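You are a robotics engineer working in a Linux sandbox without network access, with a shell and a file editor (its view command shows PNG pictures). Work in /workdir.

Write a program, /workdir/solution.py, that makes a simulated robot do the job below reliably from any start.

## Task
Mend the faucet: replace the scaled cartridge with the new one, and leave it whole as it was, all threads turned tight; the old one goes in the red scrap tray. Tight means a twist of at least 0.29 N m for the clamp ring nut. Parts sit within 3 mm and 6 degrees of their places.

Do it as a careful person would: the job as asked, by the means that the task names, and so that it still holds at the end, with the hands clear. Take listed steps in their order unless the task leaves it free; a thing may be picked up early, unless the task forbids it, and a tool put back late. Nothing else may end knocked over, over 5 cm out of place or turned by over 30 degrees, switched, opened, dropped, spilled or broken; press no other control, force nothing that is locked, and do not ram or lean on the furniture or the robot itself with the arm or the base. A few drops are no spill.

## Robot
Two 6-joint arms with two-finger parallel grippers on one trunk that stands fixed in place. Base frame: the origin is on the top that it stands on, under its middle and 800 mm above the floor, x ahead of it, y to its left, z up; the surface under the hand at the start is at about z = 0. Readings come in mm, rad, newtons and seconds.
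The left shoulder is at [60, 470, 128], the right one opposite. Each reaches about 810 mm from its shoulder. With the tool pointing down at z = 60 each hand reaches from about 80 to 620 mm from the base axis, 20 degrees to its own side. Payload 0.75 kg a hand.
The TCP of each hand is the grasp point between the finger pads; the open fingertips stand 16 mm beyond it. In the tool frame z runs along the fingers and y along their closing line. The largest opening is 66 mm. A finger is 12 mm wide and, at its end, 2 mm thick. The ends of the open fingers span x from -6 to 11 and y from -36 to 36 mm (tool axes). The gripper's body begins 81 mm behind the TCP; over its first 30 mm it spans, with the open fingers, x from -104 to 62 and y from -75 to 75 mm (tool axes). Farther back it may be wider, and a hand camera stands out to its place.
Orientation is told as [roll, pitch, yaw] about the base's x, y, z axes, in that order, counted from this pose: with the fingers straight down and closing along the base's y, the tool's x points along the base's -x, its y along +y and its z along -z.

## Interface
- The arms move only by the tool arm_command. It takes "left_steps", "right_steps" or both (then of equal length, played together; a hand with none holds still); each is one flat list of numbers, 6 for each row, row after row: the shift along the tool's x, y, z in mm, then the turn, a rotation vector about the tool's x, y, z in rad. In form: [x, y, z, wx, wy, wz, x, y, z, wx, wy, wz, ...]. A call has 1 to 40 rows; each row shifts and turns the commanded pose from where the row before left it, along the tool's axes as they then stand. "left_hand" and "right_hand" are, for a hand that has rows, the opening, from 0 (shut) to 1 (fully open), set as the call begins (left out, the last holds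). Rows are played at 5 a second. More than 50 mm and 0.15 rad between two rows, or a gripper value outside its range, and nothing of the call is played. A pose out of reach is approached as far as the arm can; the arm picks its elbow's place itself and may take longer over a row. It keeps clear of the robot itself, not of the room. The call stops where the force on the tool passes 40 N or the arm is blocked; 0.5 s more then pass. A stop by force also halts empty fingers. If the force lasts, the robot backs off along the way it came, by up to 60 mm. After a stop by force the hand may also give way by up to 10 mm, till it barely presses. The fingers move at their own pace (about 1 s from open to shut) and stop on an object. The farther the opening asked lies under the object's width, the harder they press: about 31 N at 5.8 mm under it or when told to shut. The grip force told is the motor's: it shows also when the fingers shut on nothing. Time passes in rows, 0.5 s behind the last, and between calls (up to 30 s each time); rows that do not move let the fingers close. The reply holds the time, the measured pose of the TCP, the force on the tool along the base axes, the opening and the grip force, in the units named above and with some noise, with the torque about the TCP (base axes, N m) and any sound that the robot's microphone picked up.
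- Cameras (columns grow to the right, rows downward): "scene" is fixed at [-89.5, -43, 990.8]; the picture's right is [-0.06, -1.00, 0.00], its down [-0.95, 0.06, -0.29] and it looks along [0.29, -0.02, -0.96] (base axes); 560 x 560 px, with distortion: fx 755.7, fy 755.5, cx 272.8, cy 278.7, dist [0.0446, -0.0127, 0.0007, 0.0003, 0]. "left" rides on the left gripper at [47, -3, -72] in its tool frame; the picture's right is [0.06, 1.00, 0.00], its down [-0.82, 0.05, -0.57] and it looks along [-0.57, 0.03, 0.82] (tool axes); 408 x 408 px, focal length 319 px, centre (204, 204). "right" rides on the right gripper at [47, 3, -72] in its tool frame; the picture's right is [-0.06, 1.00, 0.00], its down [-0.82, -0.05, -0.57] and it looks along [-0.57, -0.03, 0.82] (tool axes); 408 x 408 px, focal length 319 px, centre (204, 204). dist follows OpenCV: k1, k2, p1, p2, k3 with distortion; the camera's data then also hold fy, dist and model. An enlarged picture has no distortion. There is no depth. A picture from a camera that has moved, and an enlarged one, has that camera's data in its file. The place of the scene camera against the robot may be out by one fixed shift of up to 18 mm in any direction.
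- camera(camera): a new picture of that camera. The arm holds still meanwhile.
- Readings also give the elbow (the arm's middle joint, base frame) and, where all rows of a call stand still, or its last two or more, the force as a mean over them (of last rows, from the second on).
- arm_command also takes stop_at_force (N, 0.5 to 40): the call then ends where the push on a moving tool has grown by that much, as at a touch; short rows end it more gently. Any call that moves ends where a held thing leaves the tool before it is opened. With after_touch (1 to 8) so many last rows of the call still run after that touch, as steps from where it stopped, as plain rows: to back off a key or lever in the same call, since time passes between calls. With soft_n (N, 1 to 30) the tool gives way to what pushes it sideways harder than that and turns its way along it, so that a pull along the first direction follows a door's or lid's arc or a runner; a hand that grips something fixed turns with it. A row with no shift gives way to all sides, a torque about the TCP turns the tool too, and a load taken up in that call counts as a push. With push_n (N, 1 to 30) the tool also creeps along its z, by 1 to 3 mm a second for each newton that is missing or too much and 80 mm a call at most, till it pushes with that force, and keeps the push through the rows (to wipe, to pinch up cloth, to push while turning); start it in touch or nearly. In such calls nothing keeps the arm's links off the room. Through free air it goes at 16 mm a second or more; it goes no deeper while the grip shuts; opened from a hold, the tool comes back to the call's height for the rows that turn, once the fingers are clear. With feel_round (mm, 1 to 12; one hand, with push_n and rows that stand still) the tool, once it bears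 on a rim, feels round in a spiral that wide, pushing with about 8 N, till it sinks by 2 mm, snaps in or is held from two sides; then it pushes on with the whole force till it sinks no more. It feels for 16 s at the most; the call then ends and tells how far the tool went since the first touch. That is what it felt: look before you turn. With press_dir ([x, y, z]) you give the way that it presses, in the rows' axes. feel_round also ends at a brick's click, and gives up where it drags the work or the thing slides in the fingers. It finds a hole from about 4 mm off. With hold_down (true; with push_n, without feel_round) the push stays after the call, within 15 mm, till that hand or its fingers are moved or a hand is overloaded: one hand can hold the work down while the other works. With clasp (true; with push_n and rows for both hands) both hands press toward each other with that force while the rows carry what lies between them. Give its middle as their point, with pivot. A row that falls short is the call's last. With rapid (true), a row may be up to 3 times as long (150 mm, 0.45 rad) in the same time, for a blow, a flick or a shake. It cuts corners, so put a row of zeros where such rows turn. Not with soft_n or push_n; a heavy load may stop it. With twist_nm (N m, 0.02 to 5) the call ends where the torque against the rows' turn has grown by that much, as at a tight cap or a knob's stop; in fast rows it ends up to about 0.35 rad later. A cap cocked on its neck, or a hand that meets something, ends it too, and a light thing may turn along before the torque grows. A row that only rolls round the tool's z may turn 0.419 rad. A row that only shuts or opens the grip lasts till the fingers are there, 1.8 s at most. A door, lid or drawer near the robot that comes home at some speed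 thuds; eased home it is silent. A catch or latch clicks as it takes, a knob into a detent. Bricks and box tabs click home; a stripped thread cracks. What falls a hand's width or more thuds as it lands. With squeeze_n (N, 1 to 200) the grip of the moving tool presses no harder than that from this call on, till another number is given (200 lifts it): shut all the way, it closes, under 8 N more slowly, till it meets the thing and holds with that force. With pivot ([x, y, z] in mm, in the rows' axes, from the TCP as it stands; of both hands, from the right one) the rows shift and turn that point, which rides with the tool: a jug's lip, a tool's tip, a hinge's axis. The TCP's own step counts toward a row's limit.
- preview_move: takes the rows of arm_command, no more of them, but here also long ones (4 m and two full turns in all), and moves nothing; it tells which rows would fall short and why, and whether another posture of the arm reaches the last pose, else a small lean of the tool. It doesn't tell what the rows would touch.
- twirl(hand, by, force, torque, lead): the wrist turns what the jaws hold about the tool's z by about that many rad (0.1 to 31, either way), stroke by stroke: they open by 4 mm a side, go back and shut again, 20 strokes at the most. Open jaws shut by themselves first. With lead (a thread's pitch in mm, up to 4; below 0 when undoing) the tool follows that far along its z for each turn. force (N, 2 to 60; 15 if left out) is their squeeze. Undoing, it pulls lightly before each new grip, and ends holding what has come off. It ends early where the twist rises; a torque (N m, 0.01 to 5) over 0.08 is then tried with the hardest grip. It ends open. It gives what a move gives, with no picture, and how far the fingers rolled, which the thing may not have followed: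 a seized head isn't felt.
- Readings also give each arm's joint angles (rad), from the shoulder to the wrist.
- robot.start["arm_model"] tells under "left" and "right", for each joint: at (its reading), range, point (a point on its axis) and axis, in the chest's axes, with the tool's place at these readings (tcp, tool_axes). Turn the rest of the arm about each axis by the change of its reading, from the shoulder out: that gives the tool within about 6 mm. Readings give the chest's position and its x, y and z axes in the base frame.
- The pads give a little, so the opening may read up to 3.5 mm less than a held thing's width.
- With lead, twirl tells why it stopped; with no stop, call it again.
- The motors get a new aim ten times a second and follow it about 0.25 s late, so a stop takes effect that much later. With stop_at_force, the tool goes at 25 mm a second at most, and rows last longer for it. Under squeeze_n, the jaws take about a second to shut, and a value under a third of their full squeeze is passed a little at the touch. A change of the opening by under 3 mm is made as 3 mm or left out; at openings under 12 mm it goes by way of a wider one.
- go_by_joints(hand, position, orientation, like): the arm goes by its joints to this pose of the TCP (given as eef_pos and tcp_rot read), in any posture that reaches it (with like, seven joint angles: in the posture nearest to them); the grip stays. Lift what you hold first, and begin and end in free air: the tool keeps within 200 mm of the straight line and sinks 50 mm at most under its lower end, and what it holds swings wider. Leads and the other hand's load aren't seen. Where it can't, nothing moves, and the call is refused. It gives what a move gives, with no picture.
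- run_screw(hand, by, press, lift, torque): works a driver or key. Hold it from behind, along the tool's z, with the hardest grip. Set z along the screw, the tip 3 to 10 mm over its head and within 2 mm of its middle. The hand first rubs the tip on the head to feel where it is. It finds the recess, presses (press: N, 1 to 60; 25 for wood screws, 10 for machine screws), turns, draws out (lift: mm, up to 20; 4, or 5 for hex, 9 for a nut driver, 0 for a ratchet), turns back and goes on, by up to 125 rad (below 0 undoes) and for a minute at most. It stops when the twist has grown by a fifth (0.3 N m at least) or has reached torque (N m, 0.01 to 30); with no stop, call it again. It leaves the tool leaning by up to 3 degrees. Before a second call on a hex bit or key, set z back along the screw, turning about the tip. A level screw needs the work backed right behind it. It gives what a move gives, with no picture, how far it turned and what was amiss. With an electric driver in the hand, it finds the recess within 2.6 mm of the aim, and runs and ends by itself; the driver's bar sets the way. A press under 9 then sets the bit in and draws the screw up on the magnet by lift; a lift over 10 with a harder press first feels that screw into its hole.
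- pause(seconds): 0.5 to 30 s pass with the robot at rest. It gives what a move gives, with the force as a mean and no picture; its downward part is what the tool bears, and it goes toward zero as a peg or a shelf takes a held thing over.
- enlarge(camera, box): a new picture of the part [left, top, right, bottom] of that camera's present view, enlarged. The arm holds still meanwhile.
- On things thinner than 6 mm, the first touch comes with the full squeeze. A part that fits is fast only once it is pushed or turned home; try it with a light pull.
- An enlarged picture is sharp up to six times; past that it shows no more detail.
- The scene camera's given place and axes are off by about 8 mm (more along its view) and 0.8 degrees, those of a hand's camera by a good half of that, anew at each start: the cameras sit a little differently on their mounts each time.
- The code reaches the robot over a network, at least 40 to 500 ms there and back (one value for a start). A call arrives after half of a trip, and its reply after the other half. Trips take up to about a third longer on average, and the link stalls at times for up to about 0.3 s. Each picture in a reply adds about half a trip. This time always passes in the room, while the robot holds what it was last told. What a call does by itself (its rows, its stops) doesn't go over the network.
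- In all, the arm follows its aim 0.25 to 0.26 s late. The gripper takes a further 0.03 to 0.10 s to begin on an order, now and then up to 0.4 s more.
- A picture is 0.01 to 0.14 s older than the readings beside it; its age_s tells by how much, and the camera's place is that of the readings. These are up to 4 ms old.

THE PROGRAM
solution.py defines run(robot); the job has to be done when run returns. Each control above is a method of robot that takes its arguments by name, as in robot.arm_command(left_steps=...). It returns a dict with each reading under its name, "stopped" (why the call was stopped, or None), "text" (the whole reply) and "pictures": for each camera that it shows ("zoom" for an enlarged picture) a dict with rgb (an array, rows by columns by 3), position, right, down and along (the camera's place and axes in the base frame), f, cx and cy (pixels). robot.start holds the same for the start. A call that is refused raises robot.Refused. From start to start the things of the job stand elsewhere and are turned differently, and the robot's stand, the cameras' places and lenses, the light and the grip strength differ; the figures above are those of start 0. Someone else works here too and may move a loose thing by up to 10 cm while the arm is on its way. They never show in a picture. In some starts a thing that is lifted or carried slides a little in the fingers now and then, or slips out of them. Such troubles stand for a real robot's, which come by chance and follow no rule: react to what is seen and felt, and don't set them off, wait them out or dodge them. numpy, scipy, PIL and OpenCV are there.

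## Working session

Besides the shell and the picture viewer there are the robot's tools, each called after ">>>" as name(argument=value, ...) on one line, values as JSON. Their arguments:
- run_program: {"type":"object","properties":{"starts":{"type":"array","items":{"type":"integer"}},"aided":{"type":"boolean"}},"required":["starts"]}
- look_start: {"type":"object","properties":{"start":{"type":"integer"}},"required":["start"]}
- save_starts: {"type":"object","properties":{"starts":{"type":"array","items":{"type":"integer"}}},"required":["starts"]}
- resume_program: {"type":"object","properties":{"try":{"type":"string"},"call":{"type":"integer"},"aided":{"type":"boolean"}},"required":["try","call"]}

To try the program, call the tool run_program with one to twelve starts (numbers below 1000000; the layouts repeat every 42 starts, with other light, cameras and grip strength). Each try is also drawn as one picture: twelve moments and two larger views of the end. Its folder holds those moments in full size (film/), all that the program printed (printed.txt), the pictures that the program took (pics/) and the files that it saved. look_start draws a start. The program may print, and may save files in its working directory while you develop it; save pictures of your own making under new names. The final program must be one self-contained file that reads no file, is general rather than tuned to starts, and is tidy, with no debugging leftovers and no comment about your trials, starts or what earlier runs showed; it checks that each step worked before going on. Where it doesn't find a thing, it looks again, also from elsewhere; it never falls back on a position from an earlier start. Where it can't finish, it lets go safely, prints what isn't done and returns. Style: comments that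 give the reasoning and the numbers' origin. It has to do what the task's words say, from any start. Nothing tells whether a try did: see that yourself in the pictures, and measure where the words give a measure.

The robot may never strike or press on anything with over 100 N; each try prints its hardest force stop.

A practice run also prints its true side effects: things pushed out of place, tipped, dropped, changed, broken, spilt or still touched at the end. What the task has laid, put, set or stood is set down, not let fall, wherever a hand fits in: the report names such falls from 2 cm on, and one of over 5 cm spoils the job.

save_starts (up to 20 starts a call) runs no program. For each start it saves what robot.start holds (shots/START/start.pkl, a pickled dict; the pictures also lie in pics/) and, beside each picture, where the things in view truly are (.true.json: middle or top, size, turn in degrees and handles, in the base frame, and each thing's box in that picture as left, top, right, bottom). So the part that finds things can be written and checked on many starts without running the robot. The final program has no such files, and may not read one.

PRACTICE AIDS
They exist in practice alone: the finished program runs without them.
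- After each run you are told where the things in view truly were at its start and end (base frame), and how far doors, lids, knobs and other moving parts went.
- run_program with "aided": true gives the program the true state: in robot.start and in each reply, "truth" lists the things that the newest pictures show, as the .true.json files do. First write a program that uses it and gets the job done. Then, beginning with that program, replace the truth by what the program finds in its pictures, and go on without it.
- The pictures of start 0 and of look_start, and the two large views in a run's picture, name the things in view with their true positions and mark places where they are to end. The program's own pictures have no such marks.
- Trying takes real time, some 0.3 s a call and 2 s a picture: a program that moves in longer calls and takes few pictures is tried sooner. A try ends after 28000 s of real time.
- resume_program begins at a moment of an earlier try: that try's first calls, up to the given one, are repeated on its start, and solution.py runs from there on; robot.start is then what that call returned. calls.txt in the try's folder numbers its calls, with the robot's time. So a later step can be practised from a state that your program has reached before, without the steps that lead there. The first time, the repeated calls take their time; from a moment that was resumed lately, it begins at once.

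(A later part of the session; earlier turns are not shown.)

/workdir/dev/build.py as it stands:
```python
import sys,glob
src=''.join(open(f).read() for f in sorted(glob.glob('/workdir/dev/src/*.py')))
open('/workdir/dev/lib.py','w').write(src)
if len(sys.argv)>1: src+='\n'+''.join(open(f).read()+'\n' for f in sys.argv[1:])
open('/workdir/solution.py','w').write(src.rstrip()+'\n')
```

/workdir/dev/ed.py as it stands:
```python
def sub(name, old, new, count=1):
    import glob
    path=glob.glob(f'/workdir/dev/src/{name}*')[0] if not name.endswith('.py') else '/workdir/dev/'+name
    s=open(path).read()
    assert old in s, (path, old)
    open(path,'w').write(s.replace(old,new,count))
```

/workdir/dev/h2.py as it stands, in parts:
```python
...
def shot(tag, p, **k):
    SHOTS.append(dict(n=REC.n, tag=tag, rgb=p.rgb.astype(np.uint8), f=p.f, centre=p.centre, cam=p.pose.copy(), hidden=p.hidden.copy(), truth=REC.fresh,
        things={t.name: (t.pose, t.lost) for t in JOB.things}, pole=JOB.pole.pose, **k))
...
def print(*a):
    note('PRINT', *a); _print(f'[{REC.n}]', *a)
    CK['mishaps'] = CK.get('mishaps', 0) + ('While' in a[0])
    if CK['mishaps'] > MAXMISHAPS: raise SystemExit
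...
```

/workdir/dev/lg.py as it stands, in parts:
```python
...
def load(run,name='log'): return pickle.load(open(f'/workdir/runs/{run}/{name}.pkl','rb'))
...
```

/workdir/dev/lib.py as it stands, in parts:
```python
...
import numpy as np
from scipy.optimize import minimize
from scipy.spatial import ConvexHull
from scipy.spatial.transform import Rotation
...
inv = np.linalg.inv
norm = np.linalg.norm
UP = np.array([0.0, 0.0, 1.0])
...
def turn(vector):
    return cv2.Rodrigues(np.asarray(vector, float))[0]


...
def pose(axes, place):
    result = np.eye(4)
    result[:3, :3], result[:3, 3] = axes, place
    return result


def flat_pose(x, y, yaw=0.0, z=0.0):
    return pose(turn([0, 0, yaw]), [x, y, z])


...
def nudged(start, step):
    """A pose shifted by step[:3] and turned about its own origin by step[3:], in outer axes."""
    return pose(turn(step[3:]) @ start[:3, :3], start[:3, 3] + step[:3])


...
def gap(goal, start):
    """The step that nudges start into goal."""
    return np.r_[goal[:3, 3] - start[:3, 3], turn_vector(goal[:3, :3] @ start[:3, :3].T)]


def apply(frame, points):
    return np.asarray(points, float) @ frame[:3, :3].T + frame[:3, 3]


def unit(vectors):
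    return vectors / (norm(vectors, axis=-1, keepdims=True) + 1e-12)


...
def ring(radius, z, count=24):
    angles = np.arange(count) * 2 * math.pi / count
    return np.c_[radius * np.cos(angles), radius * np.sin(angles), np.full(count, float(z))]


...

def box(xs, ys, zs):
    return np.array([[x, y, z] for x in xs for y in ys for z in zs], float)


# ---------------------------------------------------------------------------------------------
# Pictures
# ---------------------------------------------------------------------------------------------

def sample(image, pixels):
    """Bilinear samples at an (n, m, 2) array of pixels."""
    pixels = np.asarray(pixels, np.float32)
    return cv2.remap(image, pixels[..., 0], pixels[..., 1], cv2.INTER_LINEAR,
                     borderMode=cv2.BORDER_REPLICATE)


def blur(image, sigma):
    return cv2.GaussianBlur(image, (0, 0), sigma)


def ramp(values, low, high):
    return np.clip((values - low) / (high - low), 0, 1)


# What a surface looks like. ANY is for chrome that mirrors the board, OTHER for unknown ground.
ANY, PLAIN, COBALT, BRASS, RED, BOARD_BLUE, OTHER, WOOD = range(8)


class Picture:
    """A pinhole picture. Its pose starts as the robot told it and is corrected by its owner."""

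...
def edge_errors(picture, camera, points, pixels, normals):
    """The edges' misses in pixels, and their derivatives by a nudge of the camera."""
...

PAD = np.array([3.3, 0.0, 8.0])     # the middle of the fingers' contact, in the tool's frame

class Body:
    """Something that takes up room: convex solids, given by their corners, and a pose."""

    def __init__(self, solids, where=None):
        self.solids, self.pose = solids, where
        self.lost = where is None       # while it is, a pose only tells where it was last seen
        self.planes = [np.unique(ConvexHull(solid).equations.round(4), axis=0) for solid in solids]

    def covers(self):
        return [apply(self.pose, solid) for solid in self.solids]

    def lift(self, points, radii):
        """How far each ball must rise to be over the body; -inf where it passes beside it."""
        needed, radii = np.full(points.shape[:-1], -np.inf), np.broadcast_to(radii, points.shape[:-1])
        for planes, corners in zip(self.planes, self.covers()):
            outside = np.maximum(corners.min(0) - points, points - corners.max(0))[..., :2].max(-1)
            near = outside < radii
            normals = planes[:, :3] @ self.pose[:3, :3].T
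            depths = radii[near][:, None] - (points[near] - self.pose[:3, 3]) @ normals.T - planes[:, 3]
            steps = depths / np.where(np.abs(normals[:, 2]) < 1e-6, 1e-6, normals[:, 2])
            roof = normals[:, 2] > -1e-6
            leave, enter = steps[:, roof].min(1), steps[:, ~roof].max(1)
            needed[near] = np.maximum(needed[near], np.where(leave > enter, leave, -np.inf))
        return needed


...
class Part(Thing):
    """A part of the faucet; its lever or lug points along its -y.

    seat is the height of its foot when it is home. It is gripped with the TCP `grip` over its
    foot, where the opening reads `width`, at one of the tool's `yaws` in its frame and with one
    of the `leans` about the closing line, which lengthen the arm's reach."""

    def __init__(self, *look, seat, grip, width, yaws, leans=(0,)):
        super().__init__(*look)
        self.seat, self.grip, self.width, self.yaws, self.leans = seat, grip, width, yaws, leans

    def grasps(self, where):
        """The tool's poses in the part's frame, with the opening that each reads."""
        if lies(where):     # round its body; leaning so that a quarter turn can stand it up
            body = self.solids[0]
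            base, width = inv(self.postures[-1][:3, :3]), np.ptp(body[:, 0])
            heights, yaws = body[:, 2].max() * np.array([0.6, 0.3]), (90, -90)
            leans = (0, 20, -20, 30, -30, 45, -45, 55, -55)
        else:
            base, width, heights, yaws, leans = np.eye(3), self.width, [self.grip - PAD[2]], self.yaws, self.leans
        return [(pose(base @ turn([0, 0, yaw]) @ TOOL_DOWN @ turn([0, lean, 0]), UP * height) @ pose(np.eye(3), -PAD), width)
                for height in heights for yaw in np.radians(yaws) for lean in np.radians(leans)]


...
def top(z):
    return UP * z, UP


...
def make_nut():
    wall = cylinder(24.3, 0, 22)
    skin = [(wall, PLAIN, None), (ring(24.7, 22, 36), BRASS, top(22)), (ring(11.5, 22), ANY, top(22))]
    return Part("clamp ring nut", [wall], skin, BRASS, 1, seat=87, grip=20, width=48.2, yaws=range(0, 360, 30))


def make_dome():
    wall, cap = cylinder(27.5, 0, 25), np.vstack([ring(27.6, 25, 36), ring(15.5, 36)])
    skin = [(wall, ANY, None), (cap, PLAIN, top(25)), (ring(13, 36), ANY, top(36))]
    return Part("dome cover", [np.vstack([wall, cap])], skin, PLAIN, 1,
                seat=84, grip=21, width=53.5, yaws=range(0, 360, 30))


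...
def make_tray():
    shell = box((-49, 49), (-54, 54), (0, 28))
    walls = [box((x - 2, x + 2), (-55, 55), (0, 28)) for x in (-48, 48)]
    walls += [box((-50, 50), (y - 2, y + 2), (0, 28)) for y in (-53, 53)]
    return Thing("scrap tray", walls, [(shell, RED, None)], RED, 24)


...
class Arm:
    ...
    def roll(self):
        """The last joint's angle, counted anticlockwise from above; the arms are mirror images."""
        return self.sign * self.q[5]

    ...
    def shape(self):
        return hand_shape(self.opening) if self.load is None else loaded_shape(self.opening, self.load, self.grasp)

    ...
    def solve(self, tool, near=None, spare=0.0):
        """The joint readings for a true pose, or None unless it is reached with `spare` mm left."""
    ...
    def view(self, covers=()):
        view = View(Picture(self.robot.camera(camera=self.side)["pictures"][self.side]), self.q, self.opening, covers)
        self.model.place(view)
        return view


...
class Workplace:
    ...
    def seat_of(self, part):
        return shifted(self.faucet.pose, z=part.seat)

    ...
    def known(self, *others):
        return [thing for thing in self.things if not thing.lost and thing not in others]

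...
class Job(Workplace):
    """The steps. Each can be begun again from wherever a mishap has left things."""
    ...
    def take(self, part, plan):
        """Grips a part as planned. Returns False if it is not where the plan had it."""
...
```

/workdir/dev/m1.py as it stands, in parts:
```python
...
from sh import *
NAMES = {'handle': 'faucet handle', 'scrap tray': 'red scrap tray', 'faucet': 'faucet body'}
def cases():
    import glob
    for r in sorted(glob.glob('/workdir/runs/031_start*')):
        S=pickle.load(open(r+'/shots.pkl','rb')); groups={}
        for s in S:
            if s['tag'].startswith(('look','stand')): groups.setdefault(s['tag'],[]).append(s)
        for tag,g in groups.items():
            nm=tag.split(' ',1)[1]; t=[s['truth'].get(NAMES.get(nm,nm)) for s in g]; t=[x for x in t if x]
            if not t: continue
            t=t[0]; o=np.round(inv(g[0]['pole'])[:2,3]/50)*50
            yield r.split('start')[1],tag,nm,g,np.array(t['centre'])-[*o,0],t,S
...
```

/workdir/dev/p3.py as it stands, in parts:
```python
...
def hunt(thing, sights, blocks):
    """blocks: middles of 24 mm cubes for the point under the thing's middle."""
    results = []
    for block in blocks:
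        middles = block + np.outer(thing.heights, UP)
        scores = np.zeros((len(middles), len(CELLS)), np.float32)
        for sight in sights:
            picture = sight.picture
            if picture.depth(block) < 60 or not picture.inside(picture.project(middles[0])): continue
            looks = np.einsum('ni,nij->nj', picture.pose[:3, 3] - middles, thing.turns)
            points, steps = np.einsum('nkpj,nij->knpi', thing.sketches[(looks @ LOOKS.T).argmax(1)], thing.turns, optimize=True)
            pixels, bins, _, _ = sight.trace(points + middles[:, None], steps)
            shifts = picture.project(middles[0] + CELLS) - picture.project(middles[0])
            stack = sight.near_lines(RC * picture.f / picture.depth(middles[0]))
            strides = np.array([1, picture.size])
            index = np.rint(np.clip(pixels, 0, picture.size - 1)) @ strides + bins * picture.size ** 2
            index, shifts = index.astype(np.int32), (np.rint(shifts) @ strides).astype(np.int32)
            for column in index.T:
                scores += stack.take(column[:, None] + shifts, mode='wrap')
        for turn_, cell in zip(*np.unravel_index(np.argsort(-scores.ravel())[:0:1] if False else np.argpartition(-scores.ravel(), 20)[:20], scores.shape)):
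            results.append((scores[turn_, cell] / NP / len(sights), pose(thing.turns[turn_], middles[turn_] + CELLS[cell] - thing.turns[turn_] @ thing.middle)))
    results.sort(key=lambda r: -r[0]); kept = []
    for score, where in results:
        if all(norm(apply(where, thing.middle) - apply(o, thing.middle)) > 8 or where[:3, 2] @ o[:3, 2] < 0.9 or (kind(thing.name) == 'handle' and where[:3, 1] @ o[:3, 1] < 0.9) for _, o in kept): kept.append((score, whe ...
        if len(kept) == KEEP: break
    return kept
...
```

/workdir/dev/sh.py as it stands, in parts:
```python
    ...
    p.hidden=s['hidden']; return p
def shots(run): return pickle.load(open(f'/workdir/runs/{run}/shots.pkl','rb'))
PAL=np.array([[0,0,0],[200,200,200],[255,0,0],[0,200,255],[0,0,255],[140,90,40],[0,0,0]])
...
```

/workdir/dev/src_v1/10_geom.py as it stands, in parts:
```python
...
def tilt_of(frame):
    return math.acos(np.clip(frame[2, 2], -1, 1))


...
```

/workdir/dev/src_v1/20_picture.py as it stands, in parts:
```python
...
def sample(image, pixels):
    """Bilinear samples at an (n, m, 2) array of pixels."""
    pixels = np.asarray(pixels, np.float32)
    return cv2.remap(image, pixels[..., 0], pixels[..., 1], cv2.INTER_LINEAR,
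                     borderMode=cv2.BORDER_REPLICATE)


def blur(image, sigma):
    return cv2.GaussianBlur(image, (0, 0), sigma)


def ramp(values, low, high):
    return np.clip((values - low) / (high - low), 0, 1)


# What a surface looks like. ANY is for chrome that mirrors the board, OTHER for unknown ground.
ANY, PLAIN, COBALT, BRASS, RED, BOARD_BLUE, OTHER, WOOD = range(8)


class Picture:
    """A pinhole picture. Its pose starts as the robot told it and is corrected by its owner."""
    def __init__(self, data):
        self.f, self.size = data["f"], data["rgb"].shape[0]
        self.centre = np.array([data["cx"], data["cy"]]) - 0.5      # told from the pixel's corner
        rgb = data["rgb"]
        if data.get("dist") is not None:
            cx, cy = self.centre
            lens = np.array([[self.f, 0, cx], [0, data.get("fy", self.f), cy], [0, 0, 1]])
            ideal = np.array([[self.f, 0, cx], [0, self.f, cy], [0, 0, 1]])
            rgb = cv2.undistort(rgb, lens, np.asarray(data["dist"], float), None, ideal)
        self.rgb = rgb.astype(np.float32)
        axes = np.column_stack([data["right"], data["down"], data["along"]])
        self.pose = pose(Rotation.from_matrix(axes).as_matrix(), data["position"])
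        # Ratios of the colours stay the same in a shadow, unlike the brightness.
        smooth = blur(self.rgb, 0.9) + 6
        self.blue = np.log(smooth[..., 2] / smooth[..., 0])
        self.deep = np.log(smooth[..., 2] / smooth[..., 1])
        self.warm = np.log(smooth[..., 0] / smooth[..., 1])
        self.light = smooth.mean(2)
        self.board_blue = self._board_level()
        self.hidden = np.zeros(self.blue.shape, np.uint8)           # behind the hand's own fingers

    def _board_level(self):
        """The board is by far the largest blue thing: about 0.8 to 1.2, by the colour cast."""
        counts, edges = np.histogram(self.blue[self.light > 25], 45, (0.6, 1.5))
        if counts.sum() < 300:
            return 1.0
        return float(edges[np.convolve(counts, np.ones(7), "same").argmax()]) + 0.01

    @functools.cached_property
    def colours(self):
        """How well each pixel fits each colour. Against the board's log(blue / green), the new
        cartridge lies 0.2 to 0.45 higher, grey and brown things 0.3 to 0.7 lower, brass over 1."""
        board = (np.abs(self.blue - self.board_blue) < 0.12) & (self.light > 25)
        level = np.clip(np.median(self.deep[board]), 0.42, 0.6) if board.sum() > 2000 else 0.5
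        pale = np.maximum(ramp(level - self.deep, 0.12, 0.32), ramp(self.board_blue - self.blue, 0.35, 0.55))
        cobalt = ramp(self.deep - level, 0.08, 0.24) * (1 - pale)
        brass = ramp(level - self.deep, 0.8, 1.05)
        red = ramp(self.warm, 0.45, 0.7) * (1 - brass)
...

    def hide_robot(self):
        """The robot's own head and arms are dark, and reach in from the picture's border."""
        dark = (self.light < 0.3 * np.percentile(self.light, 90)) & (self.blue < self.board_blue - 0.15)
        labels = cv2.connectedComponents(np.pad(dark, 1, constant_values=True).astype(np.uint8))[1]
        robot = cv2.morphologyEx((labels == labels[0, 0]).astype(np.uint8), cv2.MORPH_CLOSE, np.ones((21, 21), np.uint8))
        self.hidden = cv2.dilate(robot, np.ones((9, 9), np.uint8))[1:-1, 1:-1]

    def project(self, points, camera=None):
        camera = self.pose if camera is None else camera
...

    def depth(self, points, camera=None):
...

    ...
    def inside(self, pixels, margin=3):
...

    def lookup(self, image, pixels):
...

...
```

View /workdir/dev/a.png

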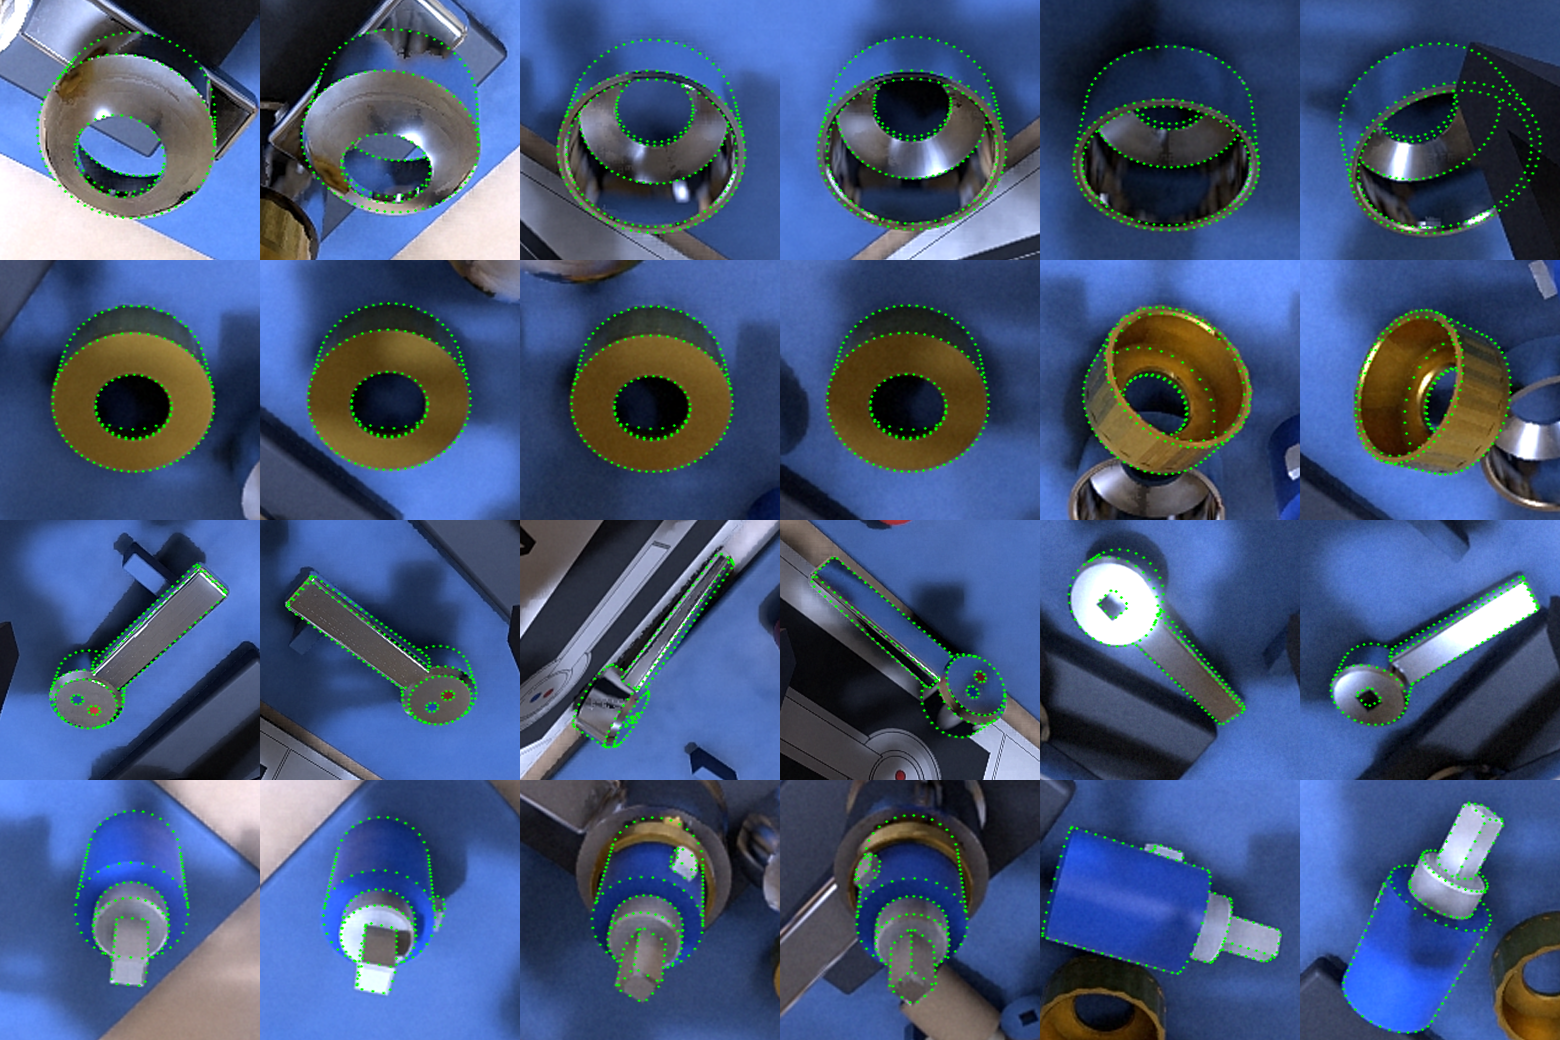

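```bash
cd /workdir/dev; cat > src/35_things.py <<'P'
# ---------------------------------------------------------------------------------------------
# The things of the job
# ---------------------------------------------------------------------------------------------

PAD = np.array([3.3, 0.0, 8.0])     # the middle of the fingers' contact, in the tool's frame
LOOKS = sphere(200)                 # the directions that a thing is sketched from


class Body:
    """Something that takes up room: convex solids, given by their corners, and a pose."""

    def __init__(self, solids, where=None):
        self.solids, self.pose = solids, where
        self.lost = where is None       # while it is, a pose only tells where it was last seen
        self.planes = [np.unique(ConvexHull(solid).equations.round(4), axis=0) for solid in solids]

    def covers(self):
        return [apply(self.pose, solid) for solid in self.solids]

    def lift(self, points, radii):
        """How far each ball must rise to be over the body; -inf where it passes beside it."""
        needed, radii = np.full(points.shape[:-1], -np.inf), np.broadcast_to(radii, points.shape[:-1])
        for planes, corners in zip(self.planes, self.covers()):
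            outside = np.maximum(corners.min(0) - points, points - corners.max(0))[..., :2].max(-1)
            near = outside < radii
            normals = planes[:, :3] @ self.pose[:3, :3].T
            depths = radii[near][:, None] - (points[near] - self.pose[:3, 3]) @ normals.T - planes[:, 3]
            steps = depths / np.where(np.abs(normals[:, 2]) < 1e-6, 1e-6, normals[:, 2])
            roof = normals[:, 2] > -1e-6
            leave, enter = steps[:, roof].min(1), steps[:, ~roof].max(1)
            needed[near] = np.maximum(needed[near], np.where(leave > enter, leave, -np.inf))
        return needed

    def distance(self, points):
        """About how far each point is outside the body; below 0 inside it."""
        points = apply(inv(self.pose), points)
        return np.min([(points @ planes[:, :3].T + planes[:, 3]).max(1) for planes in self.planes], 0)

    def hides(self, points, eye):
        points, eye = apply(inv(self.pose), points), apply(inv(self.pose), eye)
        hidden = np.zeros(len(points), bool)
        for planes in self.planes:
            near, far = (end @ planes[:, :3].T + planes[:, 3] + 0.5 for end in (points, eye))
            shares = near / (near - far + 1e-9)
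            hidden |= np.where(near > far, shares, 0).max(1, initial=0) < np.where(near > far, 1, shares).min(1, initial=1)
        return hidden


class Thing(Body):
    """A body that the cameras know by its edges. Its origin is the middle of its foot, z its axis.

    Its surface is given as shells, each a list of rings that run anticlockwise and follow one
    another up the outside. Flat shells are marks on it."""

    def __init__(self, name, shells, solids):
        super().__init__(solids)
        self.name, self.corners = name, np.vstack(solids)
        self.middle = (self.corners.min(0) + self.corners.max(0)) / 2
        self.faces = np.vstack([np.stack([a, np.roll(a, -1, 0), np.roll(b, -1, 0), b], 1)
                                for shell in shells for a, b in zip(shell, shell[1:])])
        self.normals = unit(np.cross(self.faces[:, 2] - self.faces[:, 0], self.faces[:, 3] - self.faces[:, 1]))
        sides = collections.defaultdict(list)
        for index, face in enumerate(self.faces.round(3).tolist()):
            for a, b in zip(face, face[1:] + face[:1]):
                if a != b:
                    sides[tuple(min(a, b) + max(a, b))].append(index)
        pieces = []
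        for ends, faces in sides.items():       # in pieces of about 3 mm
            a, b = np.reshape(ends, (2, 3))
            count = max(1, round(norm(b - a) / 3))
            pieces += [np.r_[a + (b - a) * (i + 0.5) / count, (b - a) / count, faces[0], faces[-1]] for i in range(count)]
        self.pieces, self.sides = np.array(pieces)[:, :6].reshape(-1, 2, 3), np.array(pieces)[:, 6:].astype(int)
        self.sharp = (self.normals[self.sides].prod(1).sum(1) < 0.85) | (self.sides[:, 0] == self.sides[:, 1])

    def centre(self):
        return apply(self.pose, self.middle)

    def edges(self, eye):
        """The pieces (middle and length vector) of the outline and the creases that face an eye."""
        heights = ((eye - self.faces[:, 0]) * self.normals).sum(1)
        front = heights > 0
        facing = front[self.sides].sum(1)
        pieces = self.pieces[(facing == 1) | (self.sharp & (facing == 2))]
        corners, rays = self.faces[front] - eye, pieces[:, 0] - eye
        hidden = rays @ self.normals[front].T + heights[front] < -0.35
        for walls in np.cross(np.roll(corners, -1, 1), corners).transpose(1, 2, 0):
            hidden &= rays @ walls >= 0
        return pieces[~hidden.any(1)]


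# A way to grip: the point between the pads, the opening that it reads, and the closing line in
# the part's frame, where None stands for any line across the part's axis.
Hold = collections.namedtuple("Hold", "point width line")


class Part(Thing):
    """A part of the faucet; its lever or lug points along its -y.

    seat is the height of its foot when it is home, and the first of its holds is the one to mount
    it by. attitudes are the ways that it may lie after a fall. It is set down in the posture
    `upright`; from the `rightings` it tips into that by itself, and the `reposes` are its others."""

    def __init__(self, name, shells, marks, seat, holds, attitudes, upright, rightings, reposes):
        super().__init__(name, shells + marks, [convex(np.vstack(shell)) for shell in shells])
        self.seat, self.holds, self.attitudes = seat, holds, attitudes
        self.upright, self.rightings, self.reposes = upright, rightings, reposes
        self.bulk = np.vstack([solid.mean(0) + (solid[::step] - solid.mean(0)) * [share, share, 1]
                               for solid in self.solids for share, step in ((1, 1), (0.55, 3), (0.1, 7))])

    @functools.cached_property
    def sketches(self):
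        """For each of the LOOKS, 48 pieces spread evenly over the edges that it shows."""
        sketches = []
        for look in LOOKS:
            pieces = self.edges(self.middle + 200 * look)
            run = np.cumsum(norm(np.cross(pieces[:, 1], look), axis=1))
            sketches.append(pieces[np.searchsorted(run, (np.arange(48) + 0.5) / 48 * run[-1])])
        return np.array(sketches) - [self.middle, np.zeros(3)]

    def resting(self, axes, point):
        """The pose with these axes that stands on a point of the ground with its middle over it."""
        return pose(axes, point - axes @ self.middle * [1, 1, 0] - UP * (self.corners @ axes[2]).min())

    def grasps(self, where, holds, leans):
        """The tool's poses in the part's frame that come from above it, and the openings they read."""
        level = math.atan2(where[2, 0], -where[2, 1]) if abs(where[2, 2]) < 0.99 else 0.0
        for point, width, line in holds:
            lines = ring(1, 0, 12) @ turn([0, 0, -level]) if line is None else np.array([line, np.negative(line)])
            for line, lean in itertools.product(lines, leans):
                along = -UP if line[2] == 0 else np.array([1.0, 0, 0])
                axes = np.column_stack([np.cross(line, along), line, along]) @ turn([0, lean, 0])
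                if where[2, :3] @ axes[:, 2] < -0.52 and abs(where[2, :3] @ line) < 0.65:
                    yield pose(axes, point - axes @ PAD), width


def pitched(*degrees):
    """Postures turned about x; a positive angle lowers the lever or the lug."""
    return [turn([math.radians(angle), 0, 0]) for angle in degrees]


def rolled(*degrees):
    return [turn([0, math.radians(angle), 0]) for angle in degrees]


def every_tilt(count):
    return np.array([turn(unit(np.cross(UP, axis)) * math.acos(axis[2])) for axis in sphere(count)])


# All sizes are fitted to the parts' edges in pictures; heights and widths agree with touch.

def make_cartridge(name):
    shells = [lathe((0, 0), (17.6, 0), (17.6, 44), (0, 44)), lathe((11.2, 44), (11.2, 53.8), (0, 53.8)),
              prism((4.5, 4.5, 53.8), (4.5, 4.5, 73.5), (0, 0, 73.5)),
              bar((-17.2, 3.6, 26.5, 36), (-20.9, 3.6, 26.5, 36))]
    holds = [Hold(UP * 65, 8, line) for line in ([1, 0, 0], [0, 1, 0])] + [Hold(UP * z, 34, None) for z in (28, 14, 38)]
    return Part(name, shells, [], 61, holds, every_tilt(300), np.eye(3), [], rolled(90))


def make_nut():
    shells = [lathe((24.7, 0), (24.9, 21.8), (11.8, 21.8), (11.8, 20.8), (22.5, 20.8), (22.5, 0), (24.7, 0))]
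    return Part("clamp ring nut", shells, [], 87, [Hold(UP * 12, 48.2, None)], every_tilt(150),
                np.eye(3), pitched(22.5, 34), pitched(90, 180))


def make_dome():
    shells = [lathe((28, 0), (28, 25.5), (13.6, 35.8), (13.6, 33), (25.5, 25.7), (25.5, 0), (28, 0))]
    return Part("dome cover", shells, [], 84, [Hold(UP * 13, 53.5, None)], every_tilt(150),
                np.eye(3), pitched(22.5, 34), pitched(90, 180))


def make_handle():
    shells = [lathe((0, 0), (17.9, 0), (17.9, 17.8), (15.1, 21.5), (0, 21.5)),
              bar((-16, 8.6, 9.3, 18.4), (-83, 7.5, 20.5, 26.4))]
    socket = prism((0, 0, -0.1), (4.4, 4.4, -0.1))
    dots = [[rim + [x, 0, 0] for rim in lathe((3.1, 21.6), (0, 21.6), count=8)] for x in (-5, 5)]
    holds = [Hold(UP * 12, 35, [1, 0, 0]), Hold(UP * 12, 35, None), Hold(UP * 11, 20.5, [0, 0, 1])]
    holds += [Hold(np.array([0, y, z]), width, line) for y, z in ((-45, 17), (-70, 19))
              for width, line in ((15, [1, 0, 0]), (6, [0, 0, 1]))]
    attitudes = [turn([0, 0, yaw]) @ pitch @ roll for yaw in np.radians(range(0, 360, 10))
                 for pitch in pitched(-14, 0, 16, 33) for roll in rolled(*range(0, 360, 30))]
    # Off its rest it leans over the hub's rim onto the end of the lever.
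    return Part("handle", shells, [socket] + dots, 122, holds, np.array(attitudes), pitched(16.5)[0],
                rolled(30, -30, 45, -45) + pitched(-22.5, -45, -60), pitched(177) + rolled(90, -90))


def make_tray():
    walls = [box((x - 2, x + 2), (-55, 55), (0, 28)) for x in (-48, 48)]
    walls += [box((-50, 50), (y - 2, y + 2), (0, 28)) for y in (-53, 53)]
    return Thing("scrap tray", [prism((50, 55, 0), (50, 55, 28), (47, 52, 28), (47, 52, TRAY_FLOOR), (0, 0, TRAY_FLOOR))], walls)


TRAY_FLOOR = 4.0


P
cat > src/37_matching.py <<'P'
# ---------------------------------------------------------------------------------------------
# Finding a thing by its edges. Chrome has no colour of its own, and glare changes the others'.
# ---------------------------------------------------------------------------------------------

SLANTS = 12                                 # edges are sorted by their direction
CUBE = 24.0                                 # a search takes in cubes of this size, in steps of 4 mm
CELLS = box(*[np.arange(-10, 11, 4)] * 3)

# quality is the share of a thing's edges that show, beyond chance. weight also grows with their
# length, and so prefers the pose that explains the most.
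Match = collections.namedtuple("Match", "weight quality pose")


class Sight:
    """The edges in a picture, with the bodies that may hide a thing that is looked for."""

    def __init__(self, picture, bodies):
        self.picture, self.bodies, self.spreads = picture, bodies, {}
        image = blur(np.log(picture.rgb + 60), 0.8)         # the 60 evens out the grain of dark parts
        dx, dy = (cv2.Sobel(image, -1, *order, scale=1 / 8) for order in ((1, 0), (0, 1)))
        level, skew = blur((dx * dx - dy * dy).sum(2), 0.7), blur(2 * (dx * dy).sum(2), 0.7)
        strength, angle = np.hypot(level, skew) ** 0.5, np.arctan2(skew, level) / 2
        slopes = ((2e4 * strength * along(angle)).astype(np.int16) for along in (np.cos, np.sin))
        ridges = (cv2.Canny(*slopes, 1, 1, L2gradient=True) > 0) & (picture.hidden == 0)
        strength = ridges * ramp(strength / max(np.percentile(strength, 30), GRAIN), T0, T1)
        self.lines = np.array([strength * ramp(np.cos(2 * (angle - math.pi * i / SLANTS)), A0, A1)
                               for i in range(SLANTS)], np.float32)

    def spread(self, reach):
        """For each slant, how much more of its edges than of the others' lies within reach pixels."""
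        reach = max(1, round(reach))
        if reach not in self.spreads:
            disc = cv2.getStructuringElement(cv2.MORPH_ELLIPSE, (2 * reach + 1,) * 2)
            layers = np.array([blur(cv2.dilate(lines, disc), reach / 2) for lines in self.lines])
            self.spreads[reach] = layers - layers.mean(0)
        return self.spreads[reach]

    def trace(self, points, steps):
        """The pixels, normals and slants of pieces of edge, and their lengths across the view."""
        picture = self.picture
        pixels = picture.project(points)
        normals = (picture.project(points + steps) - pixels)[..., ::-1] * [-1, 1]
        slants = np.rint(np.arctan2(normals[..., 1], normals[..., 0]) / math.pi * SLANTS).astype(int) % SLANTS
        return pixels, unit(normals), slants, norm(normals, axis=-1) * picture.depth(points) / picture.f

    def shown(self, thing, where):
        """The points of a thing's edges that the picture should show, and their trace."""
        picture, eye = self.picture, self.picture.pose[:3, 3]
        points, steps = (thing.edges(apply(inv(where), eye)) @ where[:3, :3].T).transpose(1, 0, 2)
        points = points + where[:3, 3]
        pixels = picture.project(points)
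        keep = picture.inside(pixels) & (picture.lookup(picture.hidden, pixels) == 0) & (picture.depth(points) > 20)
        for body in self.bodies:
            keep &= ~body.hides(points, eye)
        return points[keep], *self.trace(points[keep], steps[keep])

    def read(self, layers, slants, pixels):
        size = self.picture.size
        if len(slants) == 0:
            return np.zeros(pixels.shape[:2])
        return sample(layers.reshape(-1, size), np.clip(pixels, 0, size - 1) + slants[:, None, None] * [0, size])
GRAIN, T0, T1, A0, A1, COST = 0.004, 2.0, 6.0, 0.55, 0.9, 0.2


def judge(thing, sights, where):
    found, expected = 0.0, 60.0         # the 60 mm keep a mere sliver from counting as a good match
    for sight in sights:
        _, pixels, _, slants, lengths = sight.shown(thing, where)
        found += lengths @ sight.read(sight.spread(1), slants, pixels[:, None])[:, 0]
        expected += lengths.sum()
    return Match(found - COST * expected, found / expected, where)


def best(matches):
    return max(matches, key=lambda match: match.weight, default=Match(0.0, 0.0, None))


ANY_WAY = np.diag([5, 5, 5, 0.2, 0.2, 0.2])     # freedoms: rows of nudges, each of its likely size
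ON_THE_FLAT = ANY_WAY[[0, 1, 5]]


def fit_pose(thing, sights, start, freedoms=ANY_WAY, reaches=(5, 4, 3, 2, 1.5, 1, 1)):
    """Moves a thing along its freedoms, drawing each of its edges to the nearest like one."""
    to_middle = pose(np.eye(3), thing.middle)
    amounts, where = np.zeros(len(freedoms)), start
    for reach in reaches:
        matrix, pull, middle = np.eye(len(amounts)), -amounts, apply(where, thing.middle)
        for sight in sights:
            picture = sight.picture
            points, pixels, normals, slants, lengths = sight.shown(thing, where)
            span = max(1.5, reach * picture.f / max(picture.depth(middle), 60))
            steps = np.arange(-round(3 * span), round(3 * span) + 1) / 2
            profile = sight.read(sight.lines, slants, pixels[:, None] + steps[:, None] * normals[:, None])
            profile *= np.exp(-(steps / span) ** 2)
            profile *= np.abs(steps - steps[profile.argmax(1), None]) < 1.1
            misses, weights = profile @ steps / (profile.sum(1) + 1e-9), profile.max(1) * lengths / span ** 2
            push = -edge_errors(picture, picture.pose, points, pixels, normals)[1][:, :3]
            slopes = np.c_[push, np.cross(points - middle, push)] @ freedoms.T
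            matrix += (slopes.T * weights) @ slopes
            pull = pull + (slopes.T * weights) @ misses
        amounts = amounts + np.linalg.solve(matrix, pull)
        where = nudged(start @ to_middle, amounts @ freedoms) @ inv(to_middle)
    return judge(thing, sights, where)


def hunt(part, sights, cubes):
    """Rough poses of a part, best first, with its lowest point in one of the cubes.

    Each attitude is sketched once for a cube's middle, and the sketch is slid over the picture."""
    attitudes, found = part.attitudes, []
    heights = -((part.corners - part.middle) @ attitudes[:, 2].T).min(0)
    for cube in cubes:
        middles, scores = cube + np.outer(heights, UP), np.zeros((len(attitudes), len(CELLS)), np.float32)
        middle = middles.mean(0)
        for sight in sights:
            picture = sight.picture
            if picture.depth(middle) < 70 or not picture.inside(picture.project(middle)):
                continue
            looks = np.einsum("ni,nij->nj", picture.pose[:3, 3] - middles, attitudes)
            sketches = part.sketches[(looks @ LOOKS.T).argmax(1)] @ attitudes.transpose(0, 2, 1)[:, None]
            pixels, _, slants, _ = sight.trace(sketches[:, :, 0] + middles[:, None], sketches[:, :, 1])
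            layers, strides = sight.spread(2 * picture.f / picture.depth(middle)), [1, picture.size]
            places = np.rint(np.clip(pixels, 0, picture.size - 1)).astype(int) @ strides + slants * picture.size ** 2
            shifts = np.rint(picture.project(middle + CELLS) - picture.project(middle)).astype(int) @ strides
            for place in places.T:
                scores += layers.take(place[:, None] + shifts, mode="wrap")
        for i in np.argsort(-scores.max(1))[:8]:
            if scores[i].max() > 0:
                place = middles[i] + CELLS[scores[i].argmax()] - attitudes[i] @ part.middle
                found.append((scores[i].max(), pose(attitudes[i], place)))
    kept = []
    for _, where in sorted(found, key=lambda item: -item[0]):
        if all(norm(step[:3]) > 10 or norm(step[3:]) > 0.45 for step in (gap(where, other) for other in kept)):
            kept.append(where)
            yield where


P
python3 - <<'P'
from ed import sub
sub('10','''def box(xs, ys, zs):
    return np.array([[x, y, z] for x in xs for y in ys for z in zs], float)
''','''def box(xs, ys, zs):
    return np.array([[x, y, z] for x in xs for y in ys for z in zs], float)


def sphere(count):
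    """Unit vectors, spread evenly by steps of the golden angle."""
    z, angles = (np.arange(count) + 0.5) / count * 2 - 1, np.arange(count) * math.pi * (3 - 5 ** 0.5)
    return np.c_[np.sqrt(1 - z * z) * np.cos(angles), np.sqrt(1 - z * z) * np.sin(angles), z]


def convex(points):
    return points[ConvexHull(points).vertices]


def lathe(*profile, count=24):
    """The rings of a turned shape, each from its radius and height."""
    return [ring(radius, z, count) for radius, z in profile]


def prism(*profile):
    """The rings of a square-cut shape, each from its half width, half depth and height."""
    return [np.array([[x, y, z], [-x, y, z], [-x, -y, z], [x, -y, z]], float) for x, y, z in profile]


def bar(*profile):
    """The rings of an arm that runs along -y, each from its y, half width, bottom and top."""
    rings = [np.array([[x, y, low], [x, y, high], [-x, y, high], [-x, y, low]], float) for y, x, low, high in profile]
    return rings + [np.tile(rings[-1].mean(0), (4, 1))]
''')
sub('10','from scipy.optimize import minimize\n','')
s=open('src/20_picture.py').read()
a=s.index('    @functools.cached_property\n    def colours'); b=s.index('    def hide_robot')
s=s[:a]+s[b:]
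s=s.replace('''# What a surface looks like. ANY is for chrome that mirrors the board, OTHER for unknown ground.
ANY, PLAIN, COBALT, BRASS, RED, BOARD_BLUE, OTHER, WOOD = range(8)


''','').replace("        self.deep = np.log(smooth[..., 2] / smooth[..., 1])\n","")
open('src/20_picture.py','w').write(s)
P
cat > q.py <<'P'
"""offline tests of the new matcher"""
import sys,pickle,glob,time; sys.path.insert(0,'/workdir/dev')
import lib
from lib import *
np.set_printoptions(precision=1,suppress=True,linewidth=200)
NAMES = {'handle': 'faucet handle', 'scrap tray': 'red scrap tray', 'faucet': 'faucet body'}
def grid(ims,cols,out='/workdir/dev/a.png'):
    ims=list(ims); h=max(i.shape[0] for i in ims); w=max(i.shape[1] for i in ims)
    ims=[cv2.copyMakeBorder(i,0,h-i.shape[0],0,w-i.shape[1],cv2.BORDER_CONSTANT) for i in ims]
    while len(ims)%cols: ims.append(np.zeros_like(ims[0]))
    cv2.imwrite(out,np.vstack([np.hstack(ims[i:i+cols]) for i in range(0,len(ims),cols)]))
_W=None
def world(shot):
    global _W
    if _W is None:
        old=lib.Arm; lib.Arm=lambda *a:None; _W=Job(None); lib.Arm=old; _W.faucet.name='faucet'; _W.arms=[]
    for t in _W.things: t.pose,t.lost=shot['things'][t.name]
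    _W.pole.pose=shot['pole']
    _W.mounted=[p for p in (_W.old,_W.new,_W.nut,_W.dome,_W.handle) if not p.lost and norm((p.pose-_W.seat_of(p))[:3,3])<5]
    return _W
def named(W,n): return [t for t in W.things if t.name==n][0]
def pic(s):
    p=Picture(dict(f=s['f'],rgb=s['rgb'],cx=s['centre'][0]+.5,cy=s['centre'][1]+.5,right=s['cam'][:3,0],down=s['cam'][:3,1],along=s['cam'][:3,2],position=s['cam'][:3,3]))
    p.hidden=s['hidden'].copy(); return p
def shots(run): return pickle.load(open(f'/workdir/runs/{run}/shots.pkl','rb'))
def truth(s,nm):
    t=s['truth'].get(NAMES.get(nm,nm))
    return t and dict(t,c=np.array(t['centre'])-[*np.round(inv(s['pole'])[:2,3]/50)*50,0])
def cases():
    for r in sorted(glob.glob('/workdir/runs/031_start*')):
        S=pickle.load(open(r+'/shots.pkl','rb')); groups={}
        for s in S:
            if s['tag'].startswith(('look','stand')): groups.setdefault(s['tag'],[]).append(s)
        for tag,g in groups.items():
            nm=tag.split(' ',1)[1]; t=[x for x in (truth(s,nm) for s in g) if x]
            if t and (r[-3:],tag)!=('104','look dome cover'): yield r.split('start')[1],tag,nm,g,t[0],S
def show(s,c,pairs,mm=100,size=200,txt='',gain=1.5):
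    p=pic(s); M=np.array([[size/p.size,0,0],[0,size/p.size,0.]])
    if c is not None:
        px=p.project(c); k=size/(mm*p.f/p.depth(c)); M=np.array([[k,0,size/2-k*px[0]],[0,k,size/2-k*px[1]]])
    im=cv2.warpAffine(np.clip(s['rgb'][...,::-1]*gain,0,255).astype(np.uint8),M,(size,size),flags=cv2.INTER_CUBIC)
    for (th,T),col in zip(pairs,[(0,255,0),(0,0,255),(0,255,255)]*3):
        if T is None: continue
        for q in p.project(apply(T,th.edges(apply(inv(T),p.pose[:3,3]))[:,0]))@M[:,:2].T+M[:,2]: cv2.circle(im,tuple(np.rint(np.clip(q,-999,999)*16).astype(int)),10,col,-1,cv2.LINE_AA,4)
    cv2.putText(im,txt,(2,11),0,0.4,(0,255,255)); return im
P
cat > q1.py <<'P'
from q import *
def cubes_near(c,R):
    g=np.arange(-R,R+1,24.); b=box(c[0]+g,c[1]+g,[11]); up=box(c[0]+g,c[1]+g,[35,59,83,107,131])
    return np.vstack([b,up[(np.abs(up[:,0])<40)&(up[:,1]<40)&(up[:,1]>np.where(up[:,2]<90,-120,-40))]])
rng=np.random.default_rng(0); out=[]
for k,(run,tag,nm,g,t,S) in enumerate(cases()):
    if k%2!=int(sys.argv[1]): continue
    W=world(g[0]); th=named(W,nm); sights=[Sight(pic(s),W.known(th)+[W.rest]) for s in g]; c=t['c']
    ms=[fit_pose(th,sights,w) for w in itertools.islice(hunt(th,sights,cubes_near(c+rng.uniform(-12,12,3),72)),40)]
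    if 'cart' in nm: ms=[fit_pose(th,sights,best(judge(th,sights,m.pose@flat_pose(0,0,a)) for a in np.radians(range(0,360,15))).pose,reaches=(2,1.5,1)) for m in sorted(ms,key=lambda m:-m.weight)[:8]]+ms
    out.append((run,tag,[m.pose for m in ms]))
pickle.dump(out,open(f'hyp{sys.argv[1]}.pkl','wb'))
P
python3 build.py; export OMP_NUM_THREADS=1; time (python3 q1.py 0 & python3 q1.py 1; wait)
```

```text
Traceback (most recent call last):
  File "/workdir/dev/q1.py", line 8, in <module>
    W=world(g[0]); th=named(W,nm); sights=[Sight(pic(s),W.known(th)+[W.rest]) for s in g]; c=t['c']
  File "/workdir/dev/q.py", line 16, in world
    old=lib.Arm; lib.Arm=lambda *a:None; _W=Job(None); lib.Arm=old; _W.faucet.name='faucet'; _W.arms=[]
                                            ~~~^^^^^^
  File "/workdir/dev/lib.py", line 1622, in __init__
    super().__init__(robot)
    ~~~~~~~~~~~~~~~~^^^^^^^
  File "/workdir/dev/lib.py", line 1252, in __init__
    self.old, self.new = make_cartridge("scaled cartridge", PLAIN), make_cartridge("new cartridge", COBALT)
                                                            ^^^^^
NameError: name 'PLAIN' is not defined. Did you mean: 'PLATE'?
Traceback (most recent call last):
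  File "/workdir/dev/q1.py", line 8, in <module>
    W=world(g[0]); th=named(W,nm); sights=[Sight(pic(s),W.known(th)+[W.rest]) for s in g]; c=t['c']
  File "/workdir/dev/q.py", line 16, in world
    old=lib.Arm; lib.Arm=lambda *a:None; _W=Job(None); lib.Arm=old; _W.faucet.name='faucet'; _W.arms=[]
                                            ~~~^^^^^^
  File "/workdir/dev/lib.py", line 1622, in __init__
    super().__init__(robot)
    ~~~~~~~~~~~~~~~~^^^^^^^
  File "/workdir/dev/lib.py", line 1252, in __init__
    self.old, self.new = make_cartridge("scaled cartridge", PLAIN), make_cartridge("new cartridge", COBALT)
                                                            ^^^^^
NameError: name 'PLAIN' is not defined. Did you mean: 'PLATE'?

real	0m1.243s
user	0m1.682s
sys	0m0.279s
```

```bash
cd /workdir/dev; python3 - <<'P'
from ed import sub
sub('55','make_cartridge("scaled cartridge", PLAIN), make_cartridge("new cartridge", COBALT)','make_cartridge("scaled cartridge"), make_cartridge("new cartridge")')
P
python3 build.py; export OMP_NUM_THREADS=1; time (python3 q1.py 0 & python3 q1.py 1; wait)
cat > q2.py <<'P'
from q import *
H={(r,t):p for k in (0,1) for r,t,p in pickle.load(open(f'hyp{k}.pkl','rb'))}
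def evaluate(verbose=False):
    rows=[]
    for run,tag,nm,g,t,pics in DATA:
        W=world(g[0]); th=named(W,nm); sights=[Sight(p,W.known(th)+[W.rest]) for p in pics]; c=t['c']
        ms=[judge(th,sights,w) for w in H[run,tag]]
        ok=[norm(apply(m.pose,th.middle)-c)<5 and abs(tilt_of(m.pose)*57.3-t['tilt'])<7 for m in ms]
        good=best(m for m,o in zip(ms,ok) if o)
        near=best(m for m,o in zip(ms,ok) if not o and norm(apply(m.pose,th.middle)-c)<25 and (good.pose is None or m.pose[:3,2]@good.pose[:3,2]<0.95 or norm(apply(m.pose,th.middle)-c)>8))
        far=best(m for m,o in zip(ms,ok) if norm(apply(m.pose,th.middle)-c)>=25)
        rows.append((run,tag,good,near,far,th,t))
        if verbose and (good.weight<1.6*max(near.weight,far.weight) or good.quality<0.38):
            f=lambda m:'-' if m.pose is None else f"w{m.weight:.0f} q{m.quality:.2f} {apply(m.pose,th.middle).round()} t{tilt_of(m.pose)*57.3:.0f}"
            print(f"{run:>3} {tag[5:9]} {f(good)} | {f(near)} | {f(far)}")
    return rows
DATA=[(run,tag,nm,g,t,[pic(s) for s in g]) for run,tag,nm,g,t,S in cases()]
if __name__=='__main__':
    rows=evaluate(True); print(len(rows),np.percentile([r[2].quality for r in rows],[0,10,50,90])*100)
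    pickle.dump({(r[0],r[1]):r[2].pose for r in rows},open('good.pkl','wb'))
P
python3 q2.py
```

```text
120 hand w149 q0.31 [123. -72.  33.] t91 | w14 q0.21 [126. -75.  32.] t70 | w148 q0.38 [170.  -7.  19.] t53
 85 scal - | w-47 q0.17 [ 99. -11.  28.] t97 | w21 q0.30 [11. -1. 34.] t163
 88 hand w410 q0.44 [ 95. -59.  19.] t175 | w285 q0.34 [ 95. -57.  16.] t15 | w95 q0.28 [ 43. -58.  16.] t84
 92 hand w388 q0.43 [ 76. -59.  21.] t174 | w254 q0.33 [ 76. -58.  16.] t16 | w76 q0.25 [ 65. -91.  18.] t159
 95 scal w229 q0.43 [103.   9.  28.] t89 | w-4 q0.20 [102.  12.  33.] t98 | w188 q0.41 [90. 68. 48.] t0
 95 new  w263 q0.43 [75. 59. 47.] t1 | w-43 q0.16 [72. 55. 51.] t21 | w221 q0.45 [102.  10.  26.] t89
 96 dome w292 q0.36 [-68. 305.  22.] t178 | w75 q0.26 [-68. 304.  32.] t5 | w-23 q0.17 [-116.  342.   30.] t107
67 [ 0.  42.5 48.9 52.9]
real	6m3.739s
user	9m53.193s
sys	0m1.738s
```

```bash
cd /workdir/dev; python3 - <<'P'
from q import *
H={(r,t):p for k in (0,1) for r,t,p in pickle.load(open(f'hyp{k}.pkl','rb'))}; G=pickle.load(open('good.pkl','rb')); ims=[]
for run,tag,nm,g,t,S in cases():
    if run=='120' and 'handle' in tag:
        W=world(g[0]); th=named(W,nm); sights=[Sight(pic(s),W.known(th)+[W.rest]) for s in g]
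        bad=best(judge(th,sights,w) for w in H[run,tag] if apply(w,th.middle)[0]>160).pose
        ims+=[show(s,t['c'],[(th,G[run,tag])],mm=115,size=330) for s in g]+[show(g[0],apply(bad,th.middle),[(th,bad)],mm=130,size=330)]
        print([round(judge(th,[s],G[run,tag]).quality,2) for s in sights],[round(judge(th,[s],bad).quality,2) for s in sights])
grid(ims,4)
P
```

```text
[np.float64(0.22), np.float64(0.26), np.float64(0.39)] [np.float64(0.08), np.float64(0.39), np.float64(0.36)]
```

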